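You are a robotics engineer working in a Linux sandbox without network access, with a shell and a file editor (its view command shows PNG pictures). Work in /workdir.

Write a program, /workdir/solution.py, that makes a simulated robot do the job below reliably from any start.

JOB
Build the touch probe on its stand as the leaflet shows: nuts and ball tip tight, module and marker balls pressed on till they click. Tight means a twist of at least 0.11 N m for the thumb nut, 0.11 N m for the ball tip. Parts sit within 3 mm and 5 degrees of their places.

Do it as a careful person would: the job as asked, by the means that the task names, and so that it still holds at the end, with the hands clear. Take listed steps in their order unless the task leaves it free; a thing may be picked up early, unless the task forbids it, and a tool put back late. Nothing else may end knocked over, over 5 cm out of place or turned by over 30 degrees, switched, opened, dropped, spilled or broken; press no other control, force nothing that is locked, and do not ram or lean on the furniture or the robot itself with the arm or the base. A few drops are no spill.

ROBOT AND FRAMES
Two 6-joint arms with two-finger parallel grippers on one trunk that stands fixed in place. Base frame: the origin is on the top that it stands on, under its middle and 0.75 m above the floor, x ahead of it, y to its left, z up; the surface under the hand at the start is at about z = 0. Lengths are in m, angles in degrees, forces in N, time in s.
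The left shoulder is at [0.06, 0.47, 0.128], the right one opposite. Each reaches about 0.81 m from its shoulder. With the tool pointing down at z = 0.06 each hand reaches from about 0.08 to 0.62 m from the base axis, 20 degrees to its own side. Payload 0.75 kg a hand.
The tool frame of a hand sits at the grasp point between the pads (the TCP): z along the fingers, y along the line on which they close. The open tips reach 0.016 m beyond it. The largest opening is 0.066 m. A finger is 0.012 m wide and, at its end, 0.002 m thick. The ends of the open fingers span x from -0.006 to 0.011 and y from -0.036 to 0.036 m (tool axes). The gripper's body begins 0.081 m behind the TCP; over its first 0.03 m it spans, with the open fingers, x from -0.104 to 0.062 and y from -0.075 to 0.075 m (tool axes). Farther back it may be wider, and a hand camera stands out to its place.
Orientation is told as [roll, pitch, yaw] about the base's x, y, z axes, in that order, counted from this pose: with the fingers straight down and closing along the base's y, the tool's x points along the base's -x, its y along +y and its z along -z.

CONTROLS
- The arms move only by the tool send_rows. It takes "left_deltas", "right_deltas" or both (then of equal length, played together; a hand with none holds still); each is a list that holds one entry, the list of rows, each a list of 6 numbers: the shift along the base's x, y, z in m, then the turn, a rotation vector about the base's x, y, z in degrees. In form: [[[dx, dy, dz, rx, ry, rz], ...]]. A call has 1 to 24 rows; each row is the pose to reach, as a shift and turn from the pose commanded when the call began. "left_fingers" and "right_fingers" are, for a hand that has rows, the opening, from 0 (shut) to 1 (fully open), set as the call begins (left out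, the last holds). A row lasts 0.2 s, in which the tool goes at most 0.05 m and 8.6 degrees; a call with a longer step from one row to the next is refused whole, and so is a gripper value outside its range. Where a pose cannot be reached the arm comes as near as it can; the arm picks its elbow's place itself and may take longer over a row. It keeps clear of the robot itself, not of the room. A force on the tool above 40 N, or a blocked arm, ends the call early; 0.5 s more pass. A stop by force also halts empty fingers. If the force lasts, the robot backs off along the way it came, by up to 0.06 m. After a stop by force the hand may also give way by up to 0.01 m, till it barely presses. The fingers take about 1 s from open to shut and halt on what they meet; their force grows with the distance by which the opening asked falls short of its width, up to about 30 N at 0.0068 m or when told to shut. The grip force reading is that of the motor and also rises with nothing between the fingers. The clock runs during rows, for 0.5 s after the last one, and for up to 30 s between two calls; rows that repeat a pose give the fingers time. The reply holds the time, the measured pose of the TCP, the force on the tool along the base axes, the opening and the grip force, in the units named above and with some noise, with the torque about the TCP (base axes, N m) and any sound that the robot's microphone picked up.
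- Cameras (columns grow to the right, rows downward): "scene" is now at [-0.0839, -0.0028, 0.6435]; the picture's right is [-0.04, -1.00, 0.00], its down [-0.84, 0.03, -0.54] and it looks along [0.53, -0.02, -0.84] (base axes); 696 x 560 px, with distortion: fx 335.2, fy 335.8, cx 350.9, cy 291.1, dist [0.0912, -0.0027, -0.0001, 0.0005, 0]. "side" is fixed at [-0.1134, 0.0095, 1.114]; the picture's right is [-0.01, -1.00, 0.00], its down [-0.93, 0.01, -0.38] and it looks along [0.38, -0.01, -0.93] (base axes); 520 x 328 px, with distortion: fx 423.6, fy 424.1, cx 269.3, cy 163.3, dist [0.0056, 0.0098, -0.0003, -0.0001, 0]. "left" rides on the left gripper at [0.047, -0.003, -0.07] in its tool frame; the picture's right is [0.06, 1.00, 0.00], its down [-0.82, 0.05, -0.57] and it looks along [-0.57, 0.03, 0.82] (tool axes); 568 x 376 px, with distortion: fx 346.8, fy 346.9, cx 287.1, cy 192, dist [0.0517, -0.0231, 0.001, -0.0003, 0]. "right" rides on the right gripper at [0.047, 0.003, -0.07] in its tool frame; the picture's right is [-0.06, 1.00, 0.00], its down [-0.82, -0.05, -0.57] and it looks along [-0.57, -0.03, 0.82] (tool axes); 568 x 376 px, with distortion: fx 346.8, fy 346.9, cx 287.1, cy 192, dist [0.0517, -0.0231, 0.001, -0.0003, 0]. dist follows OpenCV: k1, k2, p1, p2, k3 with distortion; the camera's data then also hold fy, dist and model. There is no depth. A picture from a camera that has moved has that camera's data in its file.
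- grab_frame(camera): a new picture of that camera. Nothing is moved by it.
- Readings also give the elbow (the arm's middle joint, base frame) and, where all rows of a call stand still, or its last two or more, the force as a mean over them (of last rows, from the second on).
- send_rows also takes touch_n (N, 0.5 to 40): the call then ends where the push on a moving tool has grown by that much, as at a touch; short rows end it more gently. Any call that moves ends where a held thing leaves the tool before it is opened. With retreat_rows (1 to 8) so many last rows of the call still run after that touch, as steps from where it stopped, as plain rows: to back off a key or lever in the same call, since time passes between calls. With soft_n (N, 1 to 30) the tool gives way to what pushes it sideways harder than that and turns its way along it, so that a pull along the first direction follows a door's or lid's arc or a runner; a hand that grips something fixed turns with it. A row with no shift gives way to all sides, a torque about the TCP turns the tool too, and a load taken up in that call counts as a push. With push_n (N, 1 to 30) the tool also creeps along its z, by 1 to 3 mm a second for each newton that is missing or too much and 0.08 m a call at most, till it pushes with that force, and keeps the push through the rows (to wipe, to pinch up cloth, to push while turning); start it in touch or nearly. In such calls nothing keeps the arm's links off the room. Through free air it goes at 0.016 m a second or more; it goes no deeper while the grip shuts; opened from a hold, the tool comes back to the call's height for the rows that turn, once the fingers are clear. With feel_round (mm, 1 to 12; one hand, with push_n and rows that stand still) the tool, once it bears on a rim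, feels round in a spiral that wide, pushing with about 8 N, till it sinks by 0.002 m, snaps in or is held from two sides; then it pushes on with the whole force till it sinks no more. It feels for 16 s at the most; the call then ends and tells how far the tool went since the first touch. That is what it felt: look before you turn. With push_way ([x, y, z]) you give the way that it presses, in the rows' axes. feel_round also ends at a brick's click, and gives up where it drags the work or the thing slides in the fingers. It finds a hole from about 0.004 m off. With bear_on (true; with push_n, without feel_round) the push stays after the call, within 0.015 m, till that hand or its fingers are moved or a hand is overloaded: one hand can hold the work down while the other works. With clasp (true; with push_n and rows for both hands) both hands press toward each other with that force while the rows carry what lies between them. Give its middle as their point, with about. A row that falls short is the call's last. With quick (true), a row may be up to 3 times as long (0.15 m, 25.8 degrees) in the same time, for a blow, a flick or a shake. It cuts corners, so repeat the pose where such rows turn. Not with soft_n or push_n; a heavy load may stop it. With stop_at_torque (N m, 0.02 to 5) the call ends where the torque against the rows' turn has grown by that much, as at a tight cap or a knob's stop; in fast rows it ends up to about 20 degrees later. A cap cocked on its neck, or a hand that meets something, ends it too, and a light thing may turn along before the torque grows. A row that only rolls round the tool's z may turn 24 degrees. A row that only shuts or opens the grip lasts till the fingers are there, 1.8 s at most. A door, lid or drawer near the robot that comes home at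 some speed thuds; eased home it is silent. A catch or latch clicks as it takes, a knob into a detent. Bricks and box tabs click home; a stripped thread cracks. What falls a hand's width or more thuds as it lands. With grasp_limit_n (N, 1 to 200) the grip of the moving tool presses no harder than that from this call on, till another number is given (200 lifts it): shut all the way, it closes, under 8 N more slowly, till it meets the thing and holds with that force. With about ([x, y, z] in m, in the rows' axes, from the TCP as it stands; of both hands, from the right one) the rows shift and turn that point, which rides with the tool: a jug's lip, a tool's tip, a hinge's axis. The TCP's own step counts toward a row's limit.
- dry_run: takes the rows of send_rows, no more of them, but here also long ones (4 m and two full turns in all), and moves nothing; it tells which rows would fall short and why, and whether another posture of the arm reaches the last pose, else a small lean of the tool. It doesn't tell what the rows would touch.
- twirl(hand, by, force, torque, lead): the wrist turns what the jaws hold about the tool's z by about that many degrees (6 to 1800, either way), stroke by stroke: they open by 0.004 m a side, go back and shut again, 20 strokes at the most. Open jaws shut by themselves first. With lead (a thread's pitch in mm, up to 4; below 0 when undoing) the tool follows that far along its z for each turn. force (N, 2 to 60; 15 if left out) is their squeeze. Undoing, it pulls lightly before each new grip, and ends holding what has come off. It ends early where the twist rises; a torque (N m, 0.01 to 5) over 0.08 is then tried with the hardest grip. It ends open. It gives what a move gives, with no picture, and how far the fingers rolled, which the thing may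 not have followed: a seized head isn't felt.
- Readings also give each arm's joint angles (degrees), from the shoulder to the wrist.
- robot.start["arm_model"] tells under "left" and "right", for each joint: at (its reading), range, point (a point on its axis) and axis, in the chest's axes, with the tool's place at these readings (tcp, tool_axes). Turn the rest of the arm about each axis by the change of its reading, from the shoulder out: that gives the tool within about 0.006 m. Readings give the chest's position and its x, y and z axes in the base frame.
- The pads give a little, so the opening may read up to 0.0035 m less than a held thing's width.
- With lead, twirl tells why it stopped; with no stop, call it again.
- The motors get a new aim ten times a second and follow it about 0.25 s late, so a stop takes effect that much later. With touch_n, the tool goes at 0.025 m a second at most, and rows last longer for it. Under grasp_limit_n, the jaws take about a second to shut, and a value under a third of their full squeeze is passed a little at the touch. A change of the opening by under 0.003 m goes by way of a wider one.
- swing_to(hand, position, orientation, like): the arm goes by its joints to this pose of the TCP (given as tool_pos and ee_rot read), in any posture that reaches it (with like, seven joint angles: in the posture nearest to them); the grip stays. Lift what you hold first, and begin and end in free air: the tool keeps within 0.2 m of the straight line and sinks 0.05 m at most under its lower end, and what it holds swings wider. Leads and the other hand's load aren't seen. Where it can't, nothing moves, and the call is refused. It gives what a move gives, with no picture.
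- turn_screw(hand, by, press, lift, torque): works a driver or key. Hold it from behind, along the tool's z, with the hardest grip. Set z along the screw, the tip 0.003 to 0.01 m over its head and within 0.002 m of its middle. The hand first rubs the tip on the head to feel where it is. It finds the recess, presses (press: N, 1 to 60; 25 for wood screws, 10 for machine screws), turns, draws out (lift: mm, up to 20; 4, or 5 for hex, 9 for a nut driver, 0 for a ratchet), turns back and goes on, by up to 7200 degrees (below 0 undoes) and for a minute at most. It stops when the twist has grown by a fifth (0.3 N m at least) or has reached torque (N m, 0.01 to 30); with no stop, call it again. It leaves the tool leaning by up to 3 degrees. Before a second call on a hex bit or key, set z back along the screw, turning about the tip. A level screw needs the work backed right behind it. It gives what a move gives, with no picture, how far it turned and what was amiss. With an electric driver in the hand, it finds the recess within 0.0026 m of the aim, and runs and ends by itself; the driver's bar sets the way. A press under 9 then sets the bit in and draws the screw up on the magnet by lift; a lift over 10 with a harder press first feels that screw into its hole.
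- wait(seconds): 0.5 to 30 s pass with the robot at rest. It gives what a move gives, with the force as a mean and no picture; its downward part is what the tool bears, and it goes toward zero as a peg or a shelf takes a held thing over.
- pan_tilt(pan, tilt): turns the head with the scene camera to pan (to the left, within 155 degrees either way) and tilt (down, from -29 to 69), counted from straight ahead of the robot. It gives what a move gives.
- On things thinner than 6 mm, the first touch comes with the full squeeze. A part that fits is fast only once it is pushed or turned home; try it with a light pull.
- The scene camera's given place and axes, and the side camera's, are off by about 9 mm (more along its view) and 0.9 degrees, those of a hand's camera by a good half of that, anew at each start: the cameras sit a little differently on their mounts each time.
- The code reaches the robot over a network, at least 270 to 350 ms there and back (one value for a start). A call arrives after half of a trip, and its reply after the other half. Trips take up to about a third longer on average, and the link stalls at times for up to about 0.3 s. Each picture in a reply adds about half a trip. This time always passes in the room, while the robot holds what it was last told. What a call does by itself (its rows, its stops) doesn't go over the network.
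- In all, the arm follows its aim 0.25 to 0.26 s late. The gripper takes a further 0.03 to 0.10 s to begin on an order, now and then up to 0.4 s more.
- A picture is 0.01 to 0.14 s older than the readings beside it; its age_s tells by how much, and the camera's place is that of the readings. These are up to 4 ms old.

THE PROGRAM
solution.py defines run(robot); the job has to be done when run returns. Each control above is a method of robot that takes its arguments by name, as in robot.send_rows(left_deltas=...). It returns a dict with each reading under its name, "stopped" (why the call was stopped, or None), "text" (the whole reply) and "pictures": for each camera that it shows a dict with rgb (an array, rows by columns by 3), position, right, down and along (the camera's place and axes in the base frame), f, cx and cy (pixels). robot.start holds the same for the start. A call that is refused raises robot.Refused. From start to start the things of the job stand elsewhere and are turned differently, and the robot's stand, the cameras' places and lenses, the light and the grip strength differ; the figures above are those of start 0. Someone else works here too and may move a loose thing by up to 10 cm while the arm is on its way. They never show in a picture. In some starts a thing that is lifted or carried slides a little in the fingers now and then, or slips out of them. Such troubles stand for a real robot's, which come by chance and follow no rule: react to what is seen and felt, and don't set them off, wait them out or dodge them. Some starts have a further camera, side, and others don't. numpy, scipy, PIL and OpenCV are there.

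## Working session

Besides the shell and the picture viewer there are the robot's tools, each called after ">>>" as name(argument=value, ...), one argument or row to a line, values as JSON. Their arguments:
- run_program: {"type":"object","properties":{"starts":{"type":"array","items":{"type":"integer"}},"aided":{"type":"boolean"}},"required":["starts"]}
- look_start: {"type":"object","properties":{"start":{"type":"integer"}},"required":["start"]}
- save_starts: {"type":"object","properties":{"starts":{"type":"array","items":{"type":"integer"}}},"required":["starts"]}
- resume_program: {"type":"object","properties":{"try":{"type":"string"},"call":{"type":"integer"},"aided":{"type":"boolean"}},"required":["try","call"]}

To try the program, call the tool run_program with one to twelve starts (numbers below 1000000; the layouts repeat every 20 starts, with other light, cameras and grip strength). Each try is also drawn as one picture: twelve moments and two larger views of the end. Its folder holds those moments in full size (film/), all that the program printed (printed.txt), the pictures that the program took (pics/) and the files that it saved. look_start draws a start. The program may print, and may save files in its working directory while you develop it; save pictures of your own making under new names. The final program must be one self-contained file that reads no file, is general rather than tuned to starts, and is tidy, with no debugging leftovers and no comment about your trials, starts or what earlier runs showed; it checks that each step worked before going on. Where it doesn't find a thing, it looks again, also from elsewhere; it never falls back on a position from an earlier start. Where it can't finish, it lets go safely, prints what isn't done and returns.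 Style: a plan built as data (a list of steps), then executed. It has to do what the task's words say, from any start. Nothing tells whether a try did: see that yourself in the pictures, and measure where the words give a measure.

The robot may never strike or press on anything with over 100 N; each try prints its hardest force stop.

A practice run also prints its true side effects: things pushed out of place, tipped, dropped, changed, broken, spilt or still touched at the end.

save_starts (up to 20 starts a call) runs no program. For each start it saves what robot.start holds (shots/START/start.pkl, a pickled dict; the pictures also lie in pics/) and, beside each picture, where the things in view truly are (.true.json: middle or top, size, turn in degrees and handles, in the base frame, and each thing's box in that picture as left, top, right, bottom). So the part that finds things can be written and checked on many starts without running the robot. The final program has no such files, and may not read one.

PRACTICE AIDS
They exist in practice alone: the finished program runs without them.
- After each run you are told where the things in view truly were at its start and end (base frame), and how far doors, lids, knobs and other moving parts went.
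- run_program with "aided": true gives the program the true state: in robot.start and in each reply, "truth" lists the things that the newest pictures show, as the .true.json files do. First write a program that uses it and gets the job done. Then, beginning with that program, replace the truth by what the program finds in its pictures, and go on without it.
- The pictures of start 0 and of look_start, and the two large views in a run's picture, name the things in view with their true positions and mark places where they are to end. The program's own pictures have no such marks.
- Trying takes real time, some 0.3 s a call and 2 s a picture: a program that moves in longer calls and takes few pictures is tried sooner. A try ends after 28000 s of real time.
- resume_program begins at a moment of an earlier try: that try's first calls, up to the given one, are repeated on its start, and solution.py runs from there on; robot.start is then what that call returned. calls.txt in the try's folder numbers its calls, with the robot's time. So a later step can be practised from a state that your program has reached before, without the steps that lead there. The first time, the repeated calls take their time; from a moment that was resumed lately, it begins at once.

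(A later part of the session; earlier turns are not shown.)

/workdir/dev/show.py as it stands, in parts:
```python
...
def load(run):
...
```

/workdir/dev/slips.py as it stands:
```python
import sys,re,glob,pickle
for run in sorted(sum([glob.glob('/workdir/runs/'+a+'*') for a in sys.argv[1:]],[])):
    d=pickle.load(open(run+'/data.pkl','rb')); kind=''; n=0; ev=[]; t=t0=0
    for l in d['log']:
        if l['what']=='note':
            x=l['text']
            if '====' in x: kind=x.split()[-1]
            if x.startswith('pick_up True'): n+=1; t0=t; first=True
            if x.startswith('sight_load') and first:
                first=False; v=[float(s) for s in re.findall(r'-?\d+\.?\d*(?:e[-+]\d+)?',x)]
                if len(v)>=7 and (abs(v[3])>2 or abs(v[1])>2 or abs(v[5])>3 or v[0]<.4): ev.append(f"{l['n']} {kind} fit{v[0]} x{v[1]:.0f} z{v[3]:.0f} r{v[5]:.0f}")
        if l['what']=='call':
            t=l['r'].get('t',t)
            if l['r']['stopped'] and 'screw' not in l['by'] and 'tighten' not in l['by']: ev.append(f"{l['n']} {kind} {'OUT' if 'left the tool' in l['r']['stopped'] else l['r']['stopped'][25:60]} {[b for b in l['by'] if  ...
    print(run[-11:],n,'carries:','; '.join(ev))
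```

```bash
cd /workdir && cat src/l_screw.py src/m_plan.py dev/hooks.py build.py dev/sum.py dev/resume.py dev/show.py dev/ed.py
```

```text
from k_place import *

# ---------------------------------------------------------------- screwing

PITCH = 1.0
TIGHT = 0.2  # newton metres: the twist that is asked for, and more than the wrist's friction on top of it
SNUG = 1.0  # the height over its seat down to which a part is run before any is tightened


def screwing_pose(part, yaw):
    return view_pose(moved(part.pose, part.kind.holds[0].spot), yaw, 0, PAD * Z)


def screwing_stance(world, part, stroke):
    """The arm and the yaw in the middle of a stroke that keep the hand clearest of the rest."""
    def cost(stance):
        arm, yaw = stance
        roll = abs(arm.solve(screwing_pose(part, yaw))[5]) + stroke / 2
        return max(roll + 10 - JOINT_HIGH[5], 0) + sum(
            awkwardness(world, arm, screwing_pose(part, yaw + end), part.kind.holds[0].width + 8, part, 25)
            for end in (-stroke / 2, stroke / 2))

    inward = (world.stand.middle - part.middle)[:2]
    return min(itertools.product(world.arms, [bearing(inward)] if norm(inward) > 10 else range(0, 360, 10)), key=cost)


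def screw(world, part, seat, height, lowest):
    """Turns a part from one height down to a lower one, stroke by stroke; tells whether it got tight on the way."""
    def start():
        part.pose = shift(z=max(height, 0)) @ world.stand.pose @ seat.pose
        return screwing_pose(part, yaw + seat.stroke / 2)

    width, lead = part.kind.holds[0].width, PITCH * seat.stroke / 360
    arm, yaw = screwing_stance(world, part, seat.stroke)
    world.travel(arm, shift(z=35) @ start(), width + 9)
    arm.land(shift(z=20) @ start())
    sight_assembly(world, arm.look(), part.middle, [part])
    arm.land(shift(z=12) @ start())
    arm.land(start())
    arm.relax()
    for count in range(1, 1 + round((height - lowest) / lead)):
        ran = arm.send([arm.aim] * 2 + [arm.aim + seat.stroke * ROLL], width - 4)
        if not ran or arm.twist > TIGHT or arm.opening < width - 3.3:
            break
        height -= lead
        aim = arm.nearest(start()) + arm.sag
        arm.send([np.where(ROLL, arm.aim, aim)] * 2 + [aim], width + 9)
        arm.sag = arm.sag + 0.25 * (arm.nearest(start()) - arm.q)
        if count % 10 == 0:
            sight_assembly(world, arm.look(), part.middle, [part])
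    tight = arm.twist > TIGHT
    let_go(arm, width + 9)
    return tight, arm
from l_screw import *

# ---------------------------------------------------------------- the plan

SLIGHT_LEANS = range(-20, 21, 10)
REGRASPS = ((range(-50, 51, 10), (0, 12)), ((-140, -130, 130, 140), (90,)), (range(-70, 71, 10), (30,)))


def build_in(world, seat, attempt):
    goals, lift = [(0, shift(z=seat.rest) @ world.stand.pose @ seat.pose)], seat.entry - seat.rest + CLEARANCE + 8
    loose = [part for part in world.parts if part.kind is seat.kind and not part.seat]
    if not loose:
        survey(world)
        return False
    part = max(loose, key=lambda part: part.score)
    grasp = plan_grasp(world, world.arms, part, SLIGHT_LEANS, goals, lift)
    arm = grasp.arm or world.nearest_arm(part.middle)
    yaw = bearing(-(part.pose @ inv(grasp.grip))[:3, 0] if grasp.arm else part.middle - arm.linkage.shoulder)
    if not inspect(world, arm, part, yaw):
        look_around(world, arm, part.middle)
        return False
    grasp = plan_grasp(world, [arm], part, SLIGHT_LEANS, goals, lift)
    if grasp.cost > 15 + 4 * attempt:
        for leans, tilts in REGRASPS:
            grasp = plan_grasp(world, [arm], part, leans, free_places(world, part, tilts), HOVER)
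            if grasp.arm:
                if pick_up(world, part, grasp):
                    set_down(world, arm, grasp.goal)
                break
        return False
    if not pick_up(world, part, grasp):
        return False
    if not insert(world, arm, seat, shift(z=-seat.rest) @ inv(world.stand.pose) @ grasp.goal):
        if holding(arm):
            arm.back_off(30 * Z)
            put_aside(world, arm)
        else:
            arm.load = None
            world.parts.remove(part)
            look_around(world, arm, arm.pose[:3, 3])
        return False
    let_go(arm, grasp.width + 8)
    sight_seated(world, arm.look(), part, seat)
    if seat.stroke:
        _, arm = screw(world, part, seat, seat.rest, SNUG)
        sight_seated(world, arm.look(), part, seat)
    part.pose, part.seat = shift(z=SNUG * bool(seat.stroke)) @ world.stand.pose @ seat.pose, seat
    return True


def tighten(world, seat, attempt):
    part = next(part for part in world.parts if part.seat is seat)
    tight, arm = screw(world, part, seat, SNUG, -2)
    sight_seated(world, arm.look(), part, seat)
    part.pose = world.stand.pose @ seat.pose
    return tight or attempt > 0


NUTS = [Seat(NUT, shift(*stud[:2], 74), 10.2, 6.5, stroke=60) for stud in STUDS]
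BALL_TIP = Seat(TIP, shift(z=138), 12, 8.3, stroke=240)
PLAN = [(build_in, Seat(MODULE, shift(z=30.3), 5.7, 3.3, clicks=True)),
        (build_in, Seat(RING, shift(z=36), 48)),
        *[(build_in, Seat(CELL, shift(*pocket[:2], 43), 5)) for pocket in POCKETS],
        (build_in, Seat(PLATE, shift(z=57), 27)),
        *[(build_in, Seat(BUSH, shift(*stud[:2], 64), 20)) for stud in STUDS],
        *[(build_in, nut) for nut in NUTS],
        *[(tighten, nut) for nut in NUTS],
        (build_in, Seat(STEM, shift(z=75), 63)),
        (build_in, Seat(STAR, shift(z=130) @ spun(2, 60), 8)),
        (build_in, BALL_TIP),
        (tighten, BALL_TIP),
        *[(build_in, Seat(MARKER, spun(2, 60) @ shift(*pin[:2], 138), 6, 3, clicks=True)) for pin in PINS]]


def run(robot):
    world = World(robot)
    for arm in world.arms:
        world.park(arm)
    if find_stand(world) and calibrate(world):
        carry_out(world, PLAN)


def carry_out(world, plan):
    for action, seat in plan:
        if not any(action(world, seat, attempt) for attempt in range(7)):
            print("not done:", seat.kind.name)
            break
    for arm in world.busy:
        world.park(arm)


# ---- development hooks
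import pickle,time,traceback,sys
np.set_printoptions(precision=2,suppress=True,linewidth=200)
LOG=[]; STATE={}
def note(*a):
    LOG.append(dict(what='note',n=STATE.get('n'),text=' '.join(str(x) for x in a)))
def brief(p): return np.r_[p[:3,3],tilt(p),bearing(p[:3,0])].round(1)
def snap(w): return dict(parts=[(t.kind.name,t.pose.copy(),t.score,[s for _,s in PLAN].index(t.seat) if t.seat else None) for t in w.parts],boards=[(t.kind.name,t.pose.copy()) for t in w.boards],extra=[(t.kind.name,t.pose.copy()) for t in w.fixtures[3:]],
    arms=[dict(offsets=a.offsets,mount=a.mount,given_mount=a.given_mount,footing=a.footing,aim=a.aim,sag=a.sag,q=a.q,opening=a.opening,casts=a.casts,linkage=dict(a.linkage.__dict__)) for a in w.arms],busy=[a.side for a in w.busy],loads=[(w.parts.index(a.load),a.grip) if a.load in w.parts else None for a in w.arms])
class Spy:
    def __init__(s,robot): s.robot=robot; s.start=robot.start; s.Refused=robot.Refused; STATE['n']=0
    def __getattr__(s,name):
        def call(**k):
            t=time.time(); r=getattr(s.robot,name)(**k); STATE['n']+=1
            if r.get('truth'): STATE['truth']=r['truth']
            LOG.append(dict(what='call',n=STATE['n'],name=name,k=k,dt=time.time()-t,at=time.time(),r={a:b for a,b in r.items() if a!='pictures'},by=[f.name for f in traceback.extract_stack()[-8:-1]]))
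            return r
        return call
_look=Arm.look
def look(s):
    p=_look(s); p.n=STATE['n']
    LOG.append(dict(what='look',n=p.n,side=s.side,png=cv2.imencode('.png',p.rgb)[1],pose=p.pose.copy(),q=p.q,opening=s.opening,tool=s.pose,focal=p.focal,centre=p.centre,lens=p.lens,by=traceback.extract_stack()[-2].name))
    return p
Arm.look=look
def spy_on(name,show):
    f=globals()[name]
    def g(*a,**k):
        r=f(*a,**k); note(name,show(r,*a,**k)); return r
    globals()[name]=g
spy_on('sight_stand',lambda r,p,s,sl:(brief(r[0]),round(r[1],2)))
spy_on('adjust',lambda r,w,s,m:(brief(w.stand.pose),r[:-36].reshape(-1,6).std(0),np.abs(r[-36:]).max().round(1)))
spy_on('sight_fingers',lambda r,a,p:None if r is None else step_between(a.mount,r))
def run(robot):
    t0=time.time(); spy=Spy(robot)
    try: main(spy)
    except SystemError: print('halt')
    except Exception: traceback.print_exc(limit=-3,file=sys.stdout)
    finally:
        start={k:v for k,v in STATE.get('start',robot.start).items() if k!='pictures'}
        pickle.dump(dict(log=LOG,start=start,world=snap(STATE['world']) if 'world' in STATE else None),open('data.pkl','wb'))
        open('notes.txt','w').write(''.join(f"{l['n']} {l['text']}\n" for l in LOG if l['what']=='note'))
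        print('real',round(time.time()-t0),'calls',round(sum(l['dt'] for l in LOG if l['what']=='call')))
_init=World.__init__
def init(s,robot): _init(s,robot); STATE['world']=s
World.__init__=init
def short(k): return k.name.split()[-1]
def true_of(part):
    c=[t for t in STATE.get('truth') or [] if t['name']==part.kind.name]
    if not c: return None
    t=min(c,key=lambda t:norm(1000*np.array(t['centre'])-part.middle)); return (1000*np.array(t['centre'])).round(1),t.get('tilt'),t.get('yaw')
def force(a): return np.array(a.reply[a.side+'_ft_force'])
spy_on('judge',lambda r,w,p,P:f"{short(r.kind)} {r.middle} tilt {tilt(r.pose):.0f} score {r.score:.2f} views {len(P)} true {true_of(r)}")
spy_on('plan_grasp',lambda r,w,arms,p,*a:f"{short(p.kind)} cost {r.cost:.1f}"+(f" {r.arm.side} open {r.opening} lean {180-tilt(r.grip):.0f}" if r.arm else ''))
spy_on('pick_up',lambda r,w,p,g:f"{r} opening {g.arm.opening:.1f} "+(f"grip-plan {step_between(g.grip,g.arm.grip)}" if r else ''))
_sl=sight_load
def sight_load(a,p):
    g=a.grip.copy(); r=_sl(a,p); note('sight_load',round(r,2),step_between(g,a.grip))
    LOG.append(dict(what='load',n=p.n,kind=a.load.kind.name,before=g,after=a.grip.copy())); return r
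_sa=sight_assembly
def sight_assembly(w,p,*x):
    g=w.stand.pose; r=_sa(w,p,*x); note('sight_assembly',round(r,2),step_between(g,w.stand.pose)[[0,1,2,5]],'stand',brief(w.stand.pose))
    LOG.append(dict(what='assembly',n=p.n,motion=np.eye(4),things=[(t.kind.name,t.pose.copy()) for t in w.assembly])); return r
spy_on('sink',lambda r,a,g,h:f"to {h:.1f} at {r:.1f} miss {(g[:3,3]-a.load.pose[:3,3])[:2]} askew {rotvec(g@inv(a.load.pose)).round(1)} F {force(a)}")
spy_on('insert',lambda r,*a:r)
spy_on('click_home',lambda r,*a:r)
spy_on('set_down',lambda r,w,a,g:brief(g))
spy_on('look_around',lambda r,w,a,p:(p,len(w.parts)))
spy_on('survey',lambda r,w:len(w.parts))
_land=Arm.land
def land(s,*a,**k):
    r=_land(s,*a,**k); LOG.append(dict(what='land',n=STATE['n'],miss=r,k=s.landings,free=k.get('free',True),by=traceback.extract_stack()[-2].name)); return r
Arm.land=land
def stepper(i,f):
    def g(w,seat,k):
        LOG.append(dict(what='step',n=STATE['n'],i=i,world=snap(w))); note('==== step',i,f.__name__,seat.kind.name)
        return f(w,seat,k)
    return g
PLAN=[(stepper(i,f),s) for i,(f,s) in enumerate(PLAN)]
_ss=sight_seated
def sight_seated(w,p,part,seat):
    r=_ss(w,p,part,seat); note('seated',r if r is None else round(r,1),round(part.score,2),step_between(w.stand.pose@seat.pose,part.pose).round(1),'true',true_of(part))
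    LOG.append(dict(what='thing',n=p.n,kind=part.kind.name,pose=part.pose.copy())); return r
spy_on('screw',lambda r,*a:(r[0],r[1].side))
def restore(robot,s,start):
    r=type('R',(),{})(); r.start=start; w=World(r); w.robot=robot
    kinds={k.name:k for k in list(globals().values())+list(PEGS) if isinstance(k,Kind)}
    for a,x in zip(w.arms,s['arms']):
        a.robot=robot
        for k in ('offsets','mount','given_mount','footing','aim','sag','q','opening','casts'): setattr(a,k,x.get(k,a.sag))
    w.parts=[Thing(kinds[n],p,sc,None if b is None else PLAN[b][1]) for n,p,sc,b in s['parts']]; w.stand=w.parts[0]
    w.boards=[Thing(kinds[n],p) for n,p in s['boards']]; w.fixtures+=[Thing(kinds[n],p) for n,p in s['extra']]
    w.busy={a for a in w.arms if a.side in s['busy']}
    for a,x in zip(w.arms,s['loads']):
        if x: a.load,a.grip=w.parts[x[0]],x[1]
    return w
"""python build.py            -> final program
   python build.py dev/x.py   -> program with development hooks and the main() of that file"""
import sys,glob,re
files=sorted(glob.glob('/workdir/src/*.py'))
text=open(files[0]).read().rstrip()+'\n'
for f in files[1:]: text+='\n\n'+re.sub(r'^from [a-z]_\w+ import \*\n','',open(f).read(),flags=re.M).strip()+'\n'
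if sys.argv[1:]:
    text=text.replace('def run(robot):','def main(robot):')+open('/workdir/dev/hooks.py').read()
    for f in sys.argv[1:]: text+='\n'+open(f).read()
open('/workdir/solution.py','w').write(text); compile(text,'solution.py','exec'); print(len(text.split('\n')),'lines')
"""one line per step: python dev/sum.py RUN... [-k kind] [-t (troubled steps only)]"""
import sys,re,glob
args=sys.argv[1:]; kind=None; trouble='-t' in args; args=[a for a in args if a!='-t']
if '-k' in args: i=args.index('-k'); kind=args[i+1]; args=args[:i]+args[i+2:]
num=lambda s:[float(x) for x in re.findall(r'-?\d+\.?\d*(?:e[-+]\d+)?',s)]
for run in sorted(sum([glob.glob('/workdir/runs/'+a+'*') for a in args],[])):
    rows=[]; last=None; plan=''
    for l in open(run+'/notes.txt'):
        w=l.split()
        if len(w)<2 or not w[0].isdigit(): continue
        if w[1]=='====':
            if w[3]!=last: rows.append([f"{run.split('start')[-1]}:{w[0]} {w[-1]}{'*' if w[4]=='tighten' else ''}"])
            else: rows[-1].append(f'|{w[0]}')
            last=w[3]; continue
        if not rows: continue
        r=rows[-1]
        if w[1]=='plan_grasp': plan=f"{w[5][0].upper()}{w[9]}/c{w[4]}" if len(w)>5 else 'inf'
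        elif w[1]=='judge':
            t,s=num(l.split('tilt')[1])[:2]
            if t>4 or s<.45: r.append(f'j{t:.0f}/{s}')
        elif w[1]=='pick_up': r.append(plan+('' if w[2]=='True' else ' NOPICK'))
        elif w[1]=='sight_load':
            v=num(l)[1:]
            if v[0]<.4 or abs(v[1])>2 or abs(v[3])>2 or abs(v[5])>3: r.append(f'(f{v[0]} x{v[1]:.0f} z{v[3]:.0f} r{v[5]:.0f})')
        elif w[1]=='sight_assembly':
            v=num(l)[1:]
            if v[0]<.45 or max(map(abs,v[1:3]))>2.5: r.append(f'(A{v[0]} {v[1]:.0f},{v[2]:.0f})')
        elif w[1]=='sink':
            if not(r[-1]==w[5]): r.append(w[5])
        elif w[1]=='click_home': r.append('click' if w[2]=='True' else 'noclick')
        elif w[1]=='insert': r.append('in' if w[2]=='True' else 'FAIL')
        elif w[1]=='seated': r.append(f'[{w[2]}/{w[3]}]')
        elif w[1] in('set_down','look_around','survey'): r.append(w[1])
        elif w[1]=='!': r.append(' '.join(w[2:]))
    for r in rows:
        s=' '.join(r)
        if (kind is None or kind in r[0]) and (not trouble or re.search(r'\||\(|noclick|!',s)): print(s[:int(1500)])
"""python dev/resume.py RUN N|end [dev/m_x.py] : builds a solution that goes on from that step's snapshot"""
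import sys,pickle,base64,zlib,subprocess,numpy as np
d=pickle.load(open(f'/workdir/runs/{sys.argv[1]}/data.pkl','rb'))
steps=[l for l in d['log'] if l['what']=='step']
if sys.argv[2]=='end': s=dict(world=d['world'],i=steps[-1]['i'],n=max(l['n'] or 0 for l in d['log']))
else: s=[l for l in steps if l['n']<=int(sys.argv[2])][-1]
start=dict(d['start0'] if 'start0' in d else d['start'])
start['pictures']={k:dict(v,rgb=np.zeros((4,4,3),np.uint8)) for k,v in pickle.load(open('/workdir/shots/0/start.pkl','rb'))['pictures'].items()}
blob=base64.b64encode(zlib.compress(pickle.dumps((s,start)))).decode()
open('/workdir/tmp/m_resume.py','w').write(f'''
import base64,zlib
def go_on(w,i): carry_out(w,PLAN[i:])
def main(robot):
    s,start=pickle.loads(zlib.decompress(base64.b64decode("{blob}")))
    STATE['n']=s['n']; STATE['start']=start
    go_on(restore(robot,s['world'],start),s['i'])
''')
subprocess.run(['python','/workdir/build.py','/workdir/tmp/m_resume.py',*sys.argv[3:]]); print('resume at call',s['n'],'step',s['i'])
import sys,pickle,json,time,glob,os; sys.path.insert(0,'/workdir/src'); sys.path.insert(0,'/workdir/dev')
os.environ['OMP_NUM_THREADS']=os.environ['OPENBLAS_NUM_THREADS']='1'
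exec("from "+sorted(glob.glob("/workdir/src/*.py"))[-1].split("/")[-1][:-3]+" import *")
from util import gam,tile
np.set_printoptions(precision=2,suppress=True,linewidth=220)
def draw(pic,things,zoom=1,crop=None,g=0.8,others=(),label=True,at=None,text=None):
    im=cv2.resize(gam(pic.rgb[:,:,::-1],g),None,fx=zoom,fy=zoom,interpolation=cv2.INTER_CUBIC)
    for t in things:
        tr=pic.trace(t,others)
        for u,w in zip(tr.pixels,tr.weights): cv2.circle(im,tuple(int(v) for v in np.round(((u+0.5)*zoom-0.5)*16)),9 if zoom>1 else 2,(255,0,255) if w>.45 else (255,255,0),-1,cv2.LINE_AA,4)
        if label and not crop and len(tr.pixels): cv2.putText(im,f'{t.kind.name.split()[-1]} {t.score:.2f}',tuple(int(v) for v in tr.pixels.max(0)*zoom),0,0.38,(0,0,255),1,cv2.LINE_AA)
    if crop:
        c=pic.pixels(things[0].middle if at is None else at)*zoom
        im=cv2.getRectSubPix(im,(crop,crop),(float(np.clip(round(c[0]),0,im.shape[1]-1))+.5,float(np.clip(round(c[1]),0,im.shape[0]-1))+.5))
    if text: cv2.putText(im,text,(3,12),0,0.42,(0,255,255),1,cv2.LINE_AA)
    return im
def save(ims,n,name='a'): cv2.imwrite(f'/workdir/tmp/{name}.png',tile(ims,n))
KINDS={k.name:k for k in list(globals().values()) if isinstance(k,Kind)}
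class FakeRobot: pass
def load(run):
    d=pickle.load(open(glob.glob(f'/workdir/runs/{run}')[-1]+'/data.pkl','rb'))
    r=FakeRobot(); r.start=dict(d['start']); r.start['pictures']=pickle.load(open('/workdir/shots/0/start.pkl','rb'))['pictures']
    w=World(r)
    for a,s in zip(w.arms,d['world']['arms']):
        for k in ('offsets','mount','given_mount','footing'): setattr(a,k,s[k])
    w.parts=[Thing(KINDS[n],p,s,b) for n,p,s,b in d['world']['parts']]; w.stand=(w.parts+[None])[0]
    d['w']=w; d['looks']=[l for l in d['log'] if l['what']=='look']
    return d
def picture(d,l,recal=True):
    a=[a for a in d['w'].arms if a.side==l['side']][0]
    p=Picture(dict(rgb=cv2.imdecode(l['png'],1),f=l['focal'][0],fy=l['focal'][1],cx=l['centre'][0],cy=l['centre'][1],dist=l['lens']),a.tool(l['q'])@a.mount if recal else l['pose'])
    p.tool=a.tool(l['q']) if recal else l['tool']
    p.cover_fingers(p.tool,l['opening']); p.arm=a; p.q=l['q']; p.n=l['n']; p.opening=l['opening']
    if not a.casts:
        a.casts=[None]; a.casts=[picture(d,m).cast for m in d['looks'] if m['side']==l['side'] and m['n']<140][:15]
    if a.casts and a.casts[0] is not None: p.cast=np.median(a.casts,0)
    return p
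def sub(f,*pairs):
    f='/workdir/src/'+f if '/' not in f else f; s=open(f).read()
    for a,b in zip(pairs[::2],pairs[1::2]):
        if isinstance(a,tuple):
            assert s.count(a[0])==1,(s.count(a[0]),a[0]); i=s.index(a[0]); j=s.index(a[1],i+1) if a[1] else len(s); s=s[:i]+b+s[j:]
        else:
            assert s.count(a)==1,(s.count(a),a); s=s.replace(a,b)
    open(f,'w').write(s)
```

```bash
cd /workdir && ls runs | tail -20; ls runs/024_start40 runs/024_start40/film; python dev/sum.py 024_start40 024_start46 024_start49 | cut -c1-260; cat dev/v_load.py dev/v_zoom.py dev/calls.py dev/gap.py dev/util.py; df -h . | tail -1
```

```text
014_start23
014_start34
014_start38
015_start20
016_start20
017_start0
017_start14
018_start20
019_start34
020_start20
021_start20
022_start20
023_start20
024_start40
024_start43
024_start46
024_start49
024_start54
024_start58
025_start0
runs/024_start40:
calls.txt
data.pkl
film
film.png
notes.txt
pics
printed.txt
solution.py

runs/024_start40/film:
00_0s.png
01_50s.png
02_108s.png
03_179s.png
04_308s.png
05_479s.png
06_741s.png
07_913s.png
08_1126s.png
09_1391s.png
10_1805s.png
11_2147s.png
40:36 module survey |105 L0/c4.5 3.3 click in [-0.1/0.81]
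40:129 ring L0/c9.4 38.9 -0.1 in [0.2/0.76]
40:157 cell R0/c7.2 4.9 4.3 4.4 (f0.77 x-2 z-1 r-12) FAIL 0.7 set_down |192 L0/c6.8 (f0.5 x1 z0 r10) 0.9 0.6 in [-0.1/0.44]
40:214 cell R0/c5.8 NOPICK |228 j91/0.12 look_around |240 R0/c6.0 1.0 in [2.3/0.69]
40:262 cell R0/c6.5 1.4 in [2.0/0.81]
40:282 plate L10/c4.1 18.0 0.3 in [0.1/0.49]
40:308 bush R10/c6.4 14.0 2.2 in [2.5/0.76]
40:334 bush R0/c5.4 11.9 -0.6 in [0.6/0.82]
40:360 bush R0/c4.3 13.4 -1.5 in [-0.6/0.62]
40:386 nut R0/c4.5 7.2 in [7.5/0.67] [1.8/0.62]
40:487 nut R20/c5.9 8.2 in [8.7/0.8] [0.8/0.64]
40:590 nut R20/c5.9 8.3 in [9.5/0.82] [1.3/0.66]
40:689 nut* [0.1/0.68] |725 (A0.55 0,3) [-0.4/0.67]
40:735 nut* [-0.3/0.59] |782 [-0.5/0.61]
40:828 nut* [1.0/0.65] |875 [0.9/0.65]
40:921 stem R10/c4.4 54.6 4.8 in [0.6/0.51]
40:947 star L0/c4.2 (f0.45 x-0 z-2 r-5) 5.8 3.4 in [-0.2/0.36]
40:970 tip R10/c4.7 6.1 5.2 in [2.9/0.36] (A0.4 0,0)
46:36 module survey |105 L10/c5.8 2.8 click in [-0.9/0.82]
46:130 ring L10/c11.2 40.0 -0.5 in [0.1/0.74]
46:158 cell R10/c8.4 1.2 1.0 in [0.3/0.61]
46:183 cell R0/c5.3 1.3 in [1.3/0.82]
46:203 cell R0/c6.2 1.3 in [1.7/0.81]
46:224 plate L20/c6.7 (A0.0 0,0) 20.0 -0.3 in [0.1/0.48]
46:253 bush R0/c5.1 11.8 0.6 in [0.6/0.78]
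46:279 bush R0/c5.4 12.2 0.2 in [0.4/0.78]
46:303 bush R0/c4.6 13.7 0.1 in [-0.1/0.71]
46:327 nut R10/c5.6 7.7 in [6.6/0.71] [0.5/0.66]
46:430 nut R0/c3.8 7.8 in [7.4/0.69] [0.2/0.75]
46:528 nut R0/c3.6 6.6 in [6.7/0.71] [2.0/0.71]
46:626 nut* [0.1/0.69]
46:661 nut* (A0.61 -3,-1) [1.8/0.54] |686 [1.3/0.48]
46:696 nut* [-0.1/0.67] |743 [-0.1/0.71]
46:789 stem R0/c3.4 54.6 4.6 in [1.9/0.6]
46:815 star L20/c6.7 4.9 4.7 in [7.4/0.53]
46:847 tip R0/c3.6 6.8 5.3 in [4.6/0.43]
49:36 module survey |105 R10/c6.2 2.7 click in [-0.3/0.82]
49:129 ring j7/0.84 L10/c11.0 (A0.88 0,-3) 47.4 47.9 47.7 47.6 47.8 47.5 FAIL 0.4 set_down |174 R0/c9.1 (A0.93 -0,4) 41.9 -0.7 in [0.4/0.77]
49:201 cell R0/c6.5 1.9 in [1.4/0.76]
49:221 cell R20/c14.7 2.7 in [-0.6/0.58]
49:244 cell R0/c6.3 1.1 in [1.0/0.84]
49:265 plate L20/c5.5 (A0.0 0,0) 20.1 -0.2 in [1.1/0.45]
49:292 bush R0/c5.7 12.7 -0.3 in [0.6/0.7]
49:320 bush R0/c5.6 12.9 -0.7 in [0.7/0.78]
49:344 bush R0/c4.7 13.8 -2.7 in [0.6/0.74]
49:369 nut R0/c4.4 7.0 in [6.8/0.72] [2.4/0.72]
49:468 nut R0/c4.9 7.5 in [5.9/0.71] [0.6/0.74]
49:566 nut R20/c11.2 6.9 in [9.8/0.75] [0.3/0.63]
49:666 nut* [0.3/0.69] |705 [-0.2/0.67]
49:715 nut* [0.0/0.65] |762 [1.2/0.41]
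49:776 nut* [0.7/0.64] |823 [0.7/0.64]
49:869 stem R0/c3.6 54.4 5.9 in [1.4/0.57]
49:895 star R20/c7.2 9.1 10.7 9.7 (f0.39 x-0 z-4 r-7) 10.8 10.2 8.7 (f0.47 x-1 z-3 r-7) 9.9 8.8 FAIL (f0.47 x0 z-5 r-8) -2.5 set_down |936 R0/c7.1 FAIL look_around |956 R0/c10.3 3.5 in [4.6/0.6]
49:976 tip R0/c4.0 FAIL look_around |996 j96/0.47 R40/c10.6 NOPICK |1011 j95/0.48 R40/c10.5 0.1 set_down |1035 R0/c3.9 6.9 5.0 in [6.6/0.41]
import sys; sys.path.insert(0,'/workdir/dev')
from show import *
# usage: run:n,n,n ...   draws pictures with in-hand and assembly fits
ims=[]
for arg in sys.argv[1:]:
    run,ns=arg.split(':'); d=load(run)
    for n in map(int,ns.split(',')):
        l=[l for l in d['looks'] if l['n']<=n][-1]; p=picture(d,l,False); T=[]
        for e in d['log']:
            if e['n']==l['n'] and e['what']=='load': T.append(Thing(KINDS[e['kind']],p.tool@e['after']))
            if e['n']==l['n'] and e['what']=='assembly': T+=[Thing(KINDS[k],inv(e['motion'])@q) for k,q in e['things']]
            if e['n']==l['n'] and e['what']=='thing': T.append(Thing(KINDS[e['kind']],e['pose']))
        ims.append(draw(p,T,1,others=T,label=False,text=f'{run} {l["n"]}',g=0.7))
save(ims,min(len(ims),3) if len(ims)!=4 else 2)
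import sys; sys.path.insert(0,'/workdir/dev')
from show import *
# usage: run:n,n,n ...   zoomed in-hand fits
ims=[]
for arg in sys.argv[1:]:
    run,ns=arg.split(':'); d=load(run)
    for e in d['log']:
        if e['what']=='load' and (ns=='all' or ns in e['kind'] or str(e['n']) in ns.split(',')):
            l=[l for l in d['looks'] if l['n']==e['n']][-1]; p=picture(d,l,False)
            ims.append(draw(p,[Thing(KINDS[e['kind']],p.tool@e['after'])],2,crop=280,text=f'{run[-2:]} {l["n"]} {tilt(e["after"]):.0f}',g=0.6))
save(ims,min(len(ims),4))
import sys; sys.path.insert(0,'/workdir/dev')
from show import *
d=load(sys.argv[1]); a,b=int(sys.argv[2]),int(sys.argv[3]); last={}
for l in d['log']:
    if l['what']=='call' and l['name']!='grab_frame':
        r,k=l['r'],l['k']; s=k.get('hand') or ('left' if 'left_deltas' in k else 'right'); p=1000*np.array(r[s+'_tool_pos'])
        if a<=l['n']<=b:
            rows=np.array(k[s+'_deltas'][0]) if s+'_deltas' in k else np.zeros((1,6))
            ex={x.replace(s+'_',''):(round(y,2) if isinstance(y,float) else y) for x,y in k.items() if 'deltas' not in x and x!='hand'}
            odd={x:y for x,y in r.items() if not x.startswith(('left','right','chest','head')) and x not in('t','text','truth') and y}
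            print(l['n'],f"{r['t']:.1f}",'<'.join([x for x in l['by'] if x not in('g','send')][:-3:-1]),len(rows),(rows[-1,:3]*1000).round(1),'got',(p-last.get(s,p)).round(1),f"z{p[2]:.1f} o{1000*r[s+'_opening']:.1f} g{r[s+'_gripper_force']:.0f}",'F',r[s+'_ft_force'],*(['M',r[s+'_moment']] if len(sys.argv)>4 else []),ex or '',odd or '')
        last[s]=p
import sys; sys.path.insert(0,'/workdir/dev')
from show import *
d=load(sys.argv[1]); w=d['w']
for n in map(int,sys.argv[2:]):
    l=[l for l in d['log'] if l['what']=='call' and l['n']==n][0]
    a=w.arms['right_deltas' in l['k']]; a.read(l['r'])
    T=[Thing(KINDS[k],p) for k,p in [e for e in d['log'] if e['what']=='assembly' and e['n']<=n][-1]['things']]
    b=a.balls(a.q,a.opening); G=np.array([t.distance(b[:,:3])-b[:,3] for t in T]+[b[:,2]-b[:,3]]); g=G.min(0)
    print(n,[((T+[None])[G[:,i].argmin()] and T[G[:,i].argmin()].kind.name,g[i].round(1),moved(inv(a.pose),b[i,:3]).round(),b[i,3].round(1)) for i in np.argsort(g)[:2]])
    print('  studs in tool',[moved(inv(a.pose)@T[0].pose,s+84*Z).round(1) for s in STUDS],'open',a.opening)
import numpy as np, cv2, pickle, json
def K_of(p): return np.array([[p['f'],0,p['cx']],[0,p.get('fy',p['f']),p['cy']],[0,0,1.]])
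def R_of(p): return np.array([p['right'],p['down'],p['along']],float).T
def ray(p,uv):
    n=cv2.undistortPoints(np.array(uv,float).reshape(-1,1,2),K_of(p),np.array(p['dist'],float)).reshape(-1,2)
    return np.c_[n,np.ones(len(n))]@R_of(p).T
def hit(p,uv,z=0):
    d=ray(p,uv); o=np.array(p['position']); return o+d*((z-o[2])/d[:,2])[:,None]
def tri(ps,uvs):
    A=np.zeros((3,3));b=np.zeros(3)
    for p,uv in zip(ps,uvs):
        d=ray(p,uv)[0];d/=np.linalg.norm(d);M=np.eye(3)-np.outer(d,d);A+=M;b+=M@np.array(p['position'])
    return np.linalg.solve(A,b)
def proj(p,X):
    Xc=(np.asarray(X,float)-np.array(p['position']))@R_of(p)
    x=Xc[...,0]/Xc[...,2];y=Xc[...,1]/Xc[...,2];r=x*x+y*y;k1,k2,p1,p2,k3=p['dist']
    f=1+k1*r+k2*r*r
    return np.stack([p['f']*(x*f+2*p1*x*y+p2*(r+2*x*x))+p['cx'],p['fy']*(y*f+p1*(r+2*y*y)+2*p2*x*y)+p['cy']],-1)
def gam(im,g=0.7): return (255*(im/255.)**g).astype(np.uint8)
def tile(ims,n):
    ims=list(ims)
    while len(ims)%n: ims.append(np.zeros_like(ims[0]))
    return np.vstack([np.hstack(ims[i:i+n]) for i in range(0,len(ims),n)])
/dev/vda        252G  3.2G   78G   4% /
```

View /workdir/start0/pics/000_scene.png

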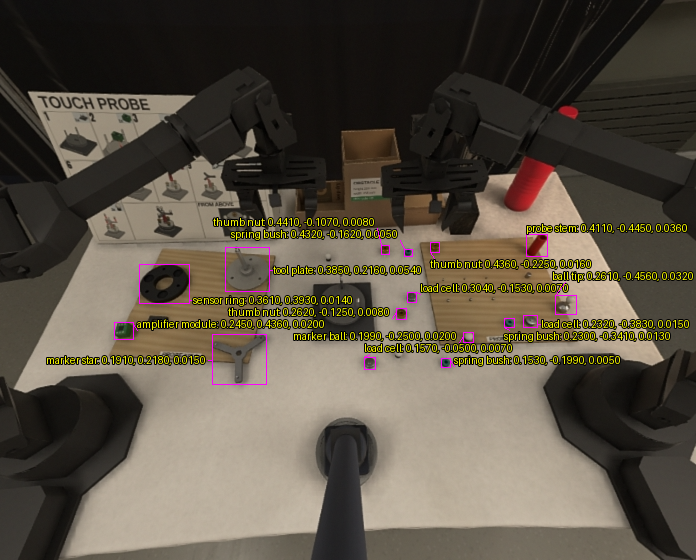

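```bash
cd /workdir && cat dev/twist.py | head -12; for r in 024_start40 024_start46; do python dev/twist.py $r | cut -c1-330; done; python dev/slips.py 024 | cut -c1-260; python - <<'E'
import pickle
for r in (40,46,49):
    d=pickle.load(open(f'/workdir/runs/024_start{r}/data.pkl','rb'))
    T=[l['r']['truth'] for l in d['log'] if l['what']=='call' and l['r'].get('truth')][-1]
    print(r,[(t['name'],t['centre'],t.get('yaw'),t.get('tilt')) for t in T if t['name'] in('marker star','tool plate','ball tip','sensor ring')])
print(T[0])
E
```

```text
import sys; sys.path.insert(0,'/workdir/dev')
from show import *
for run in sys.argv[1:]:
    d=load(run); line=''; on=False
    for l in d['log']:
        if l['what']=='note' and '====' in l['text']:
            if line and on: print(line)
            line=f"{run[-2:]} {l['n']} "; on='tighten' in l['text'] or 'tip' in l['text']
        if l['what']=='call' and l['name']=='send_rows' and l['by'][-2] in('screw','stroke','tighten'):
            r,k=l['r'],l['k']; s='left' if 'left_deltas' in k else 'right'
            if k.get(s+'_fingers',0)*66<21: line+=f"{-r[s+'_moment'][2]*100:.0f}/g{r[s+'_gripper_force']:.0f}/o{1000*r[s+'_opening']:.1f}{'!'+r['stopped'][:40] if r['stopped'] else ''}{r.get('heard') or ''} "
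    if on: print(line)
40 689 -1/g17/o19.0 -0/g15/o18.5 -4/g17/o19.1 -0/g17/o18.8 -5/g15/o18.4 -2/g17/o19.1 -3/g17/o19.0 -2/g15/o18.4 -4/g17/o18.9 -1/g16/o18.5 -10/g16/o19.0 -16/g16/o18.8 -5/g9/o16.6 
40 725 -0/g0/o16.4!stopped in row 5 (left hand): the held t 
40 735 -6/g14/o18.4 -8/g15/o19.0 -7/g15/o18.5 -7/g17/o18.8 -2/g15/o18.6 -6/g16/o18.4 -13/g16/o18.7 3/g15/o18.7 2/g16/o18.7 -10/g16/o18.5 -4/g17/o18.6 -9/g16/o18.7 -13/g16/o18.6 -8/g16/o18.5 -1/g15/o18.6 -10/g16/o18.7 -8/g17/o18.8 -10/g16/o18.9 
40 782 -9/g16/o18.6 -7/g16/o18.4 -13/g17/o18.6 1/g17/o18.6 -11/g16/o18.6 -8/g17/o18.6 -7/g17/o18.5 -6/g16/o18.5 -4/g16/o18.7 -11/g17/o18.7 -0/g17/o18.6 -12/g16/o18.4 -10/g17/o18.8 -9/g16/o18.5 -8/g17/o18.8 -7/g16/o18.3 -12/g17/o18.5 -9/g17/o18.7 
40 828 3/g16/o18.2 -3/g17/o18.9 3/g18/o19.0 -17/g16/o19.1 -7/g16/o19.3 -6/g16/o19.2 -13/g15/o19.2 -8/g15/o19.0 -16/g16/o19.0 -12/g15/o19.0 -10/g16/o19.3 -16/g15/o19.0 -9/g16/o19.4 -15/g16/o19.0 -14/g15/o19.3 -10/g16/o19.2 -9/g16/o19.1 -4/g17/o19.3 
40 875 -4/g16/o19.2 -3/g16/o18.9 -3/g16/o19.1 -17/g16/o19.0 -6/g17/o19.1 -9/g16/o19.1 -6/g16/o19.1 -10/g16/o19.2 -12/g16/o19.0 -9/g17/o19.2 -12/g17/o19.2 -15/g18/o19.2 -7/g16/o19.4 -16/g18/o18.9 -8/g16/o19.3 -5/g16/o19.2 -14/g14/o18.9 -16/g18/o18.9 
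40 970 
46 626 -4/g16/o18.6 -2/g18/o19.0 -0/g21/o18.9 -1/g14/o18.3 -5/g20/o19.0 -5/g15/o18.6 -4/g20/o18.8 -0/g20/o19.0 -4/g14/o18.5 -0/g20/o18.8 -6/g15/o18.3 -10/g18/o18.9 -39/g18/o18.7 
46 661 -6/g18/o19.1 -6/g15/o18.3 -13/g18/o18.5 -9/g18/o18.3 -10/g15/o18.1 -15/g16/o18.6 -4/g16/o19.0 -13/g29/o15.4 
46 686 -0/g2/o17.6!stopped in row 5 (right hand): the held  
46 696 -3/g16/o18.4 -2/g17/o18.9 -5/g20/o19.1 -6/g17/o18.5 -2/g17/o19.0 -5/g15/o18.5 -15/g15/o18.6 -15/g15/o18.6 -14/g18/o19.1 -13/g16/o18.5 -4/g15/o18.6 -3/g16/o18.8 2/g15/o18.3 1/g16/o18.4 2/g16/o19.0 5/g15/o18.3 -2/g16/o18.5 -15/g15/o18.4 
46 743 -9/g13/o18.2 -3/g14/o17.7 -8/g14/o18.6 -8/g15/o18.6 -9/g15/o18.7 4/g10/o17.6 -16/g17/o19.2 -17/g19/o19.2 -16/g18/o19.0 -14/g16/o19.2 -17/g19/o18.7 -14/g17/o18.9 -14/g19/o18.5 -8/g16/o18.4 -9/g18/o18.5 -8/g16/o18.4 -6/g15/o18.1 -13/g18/o18.5 
46 847 
024_start40 16 carries: 207 cell fit0.5 x1 z0 r10; 963 star fit0.45 x-0 z-2 r-5
024_start43 6 carries: 243 plate OUT land
024_start46 15 carries: 
024_start49 20 carries: 948 star OUT move; 988 tip OUT move
024_start54 10 carries: 233 cell OUT land; 406 cell OUT move; 429 cell fit0.57 x3 z-1 r20
024_start58 14 carries: 273 module OUT land; 519 bush fit0.72 x-2 z-0 r-12; 753 nut hand): the arm was blocked (arm nea move; 835 nut and): the arm was blocked (arm near land
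40 [('sensor ring', [0.281, 0.004, 0.042], 33.0, 0), ('tool plate', [0.282, 0.004, 0.103], 32.0, 1), ('marker star', [0.288, 0.015, 0.138], 151.0, 1), ('ball tip', [0.283, 0.005, 0.167], -4.0, 1)]
46 [('sensor ring', [0.323, -0.054, 0.042], 155.0, 0), ('tool plate', [0.324, -0.055, 0.103], -85.0, 1), ('marker star', [0.331, -0.065, 0.138], 36.0, 1), ('ball tip', [0.325, -0.056, 0.167], 123.0, 1)]
49 [('sensor ring', [0.326, -0.052, 0.042], -87.0, 0), ('tool plate', [0.327, -0.052, 0.103], 32.0, 1), ('marker star', [0.334, -0.061, 0.138], 33.0, 1), ('ball tip', [0.328, -0.051, 0.167], 40.0, 1)]
{'name': 'sensor ring', 'centre': [0.326, -0.052, 0.042], 'size': [0.096, 0.095, 0.012], 'yaw': -87.0, 'tilt': 0, 'foot_top_z': [0.036, 0.048]}
```

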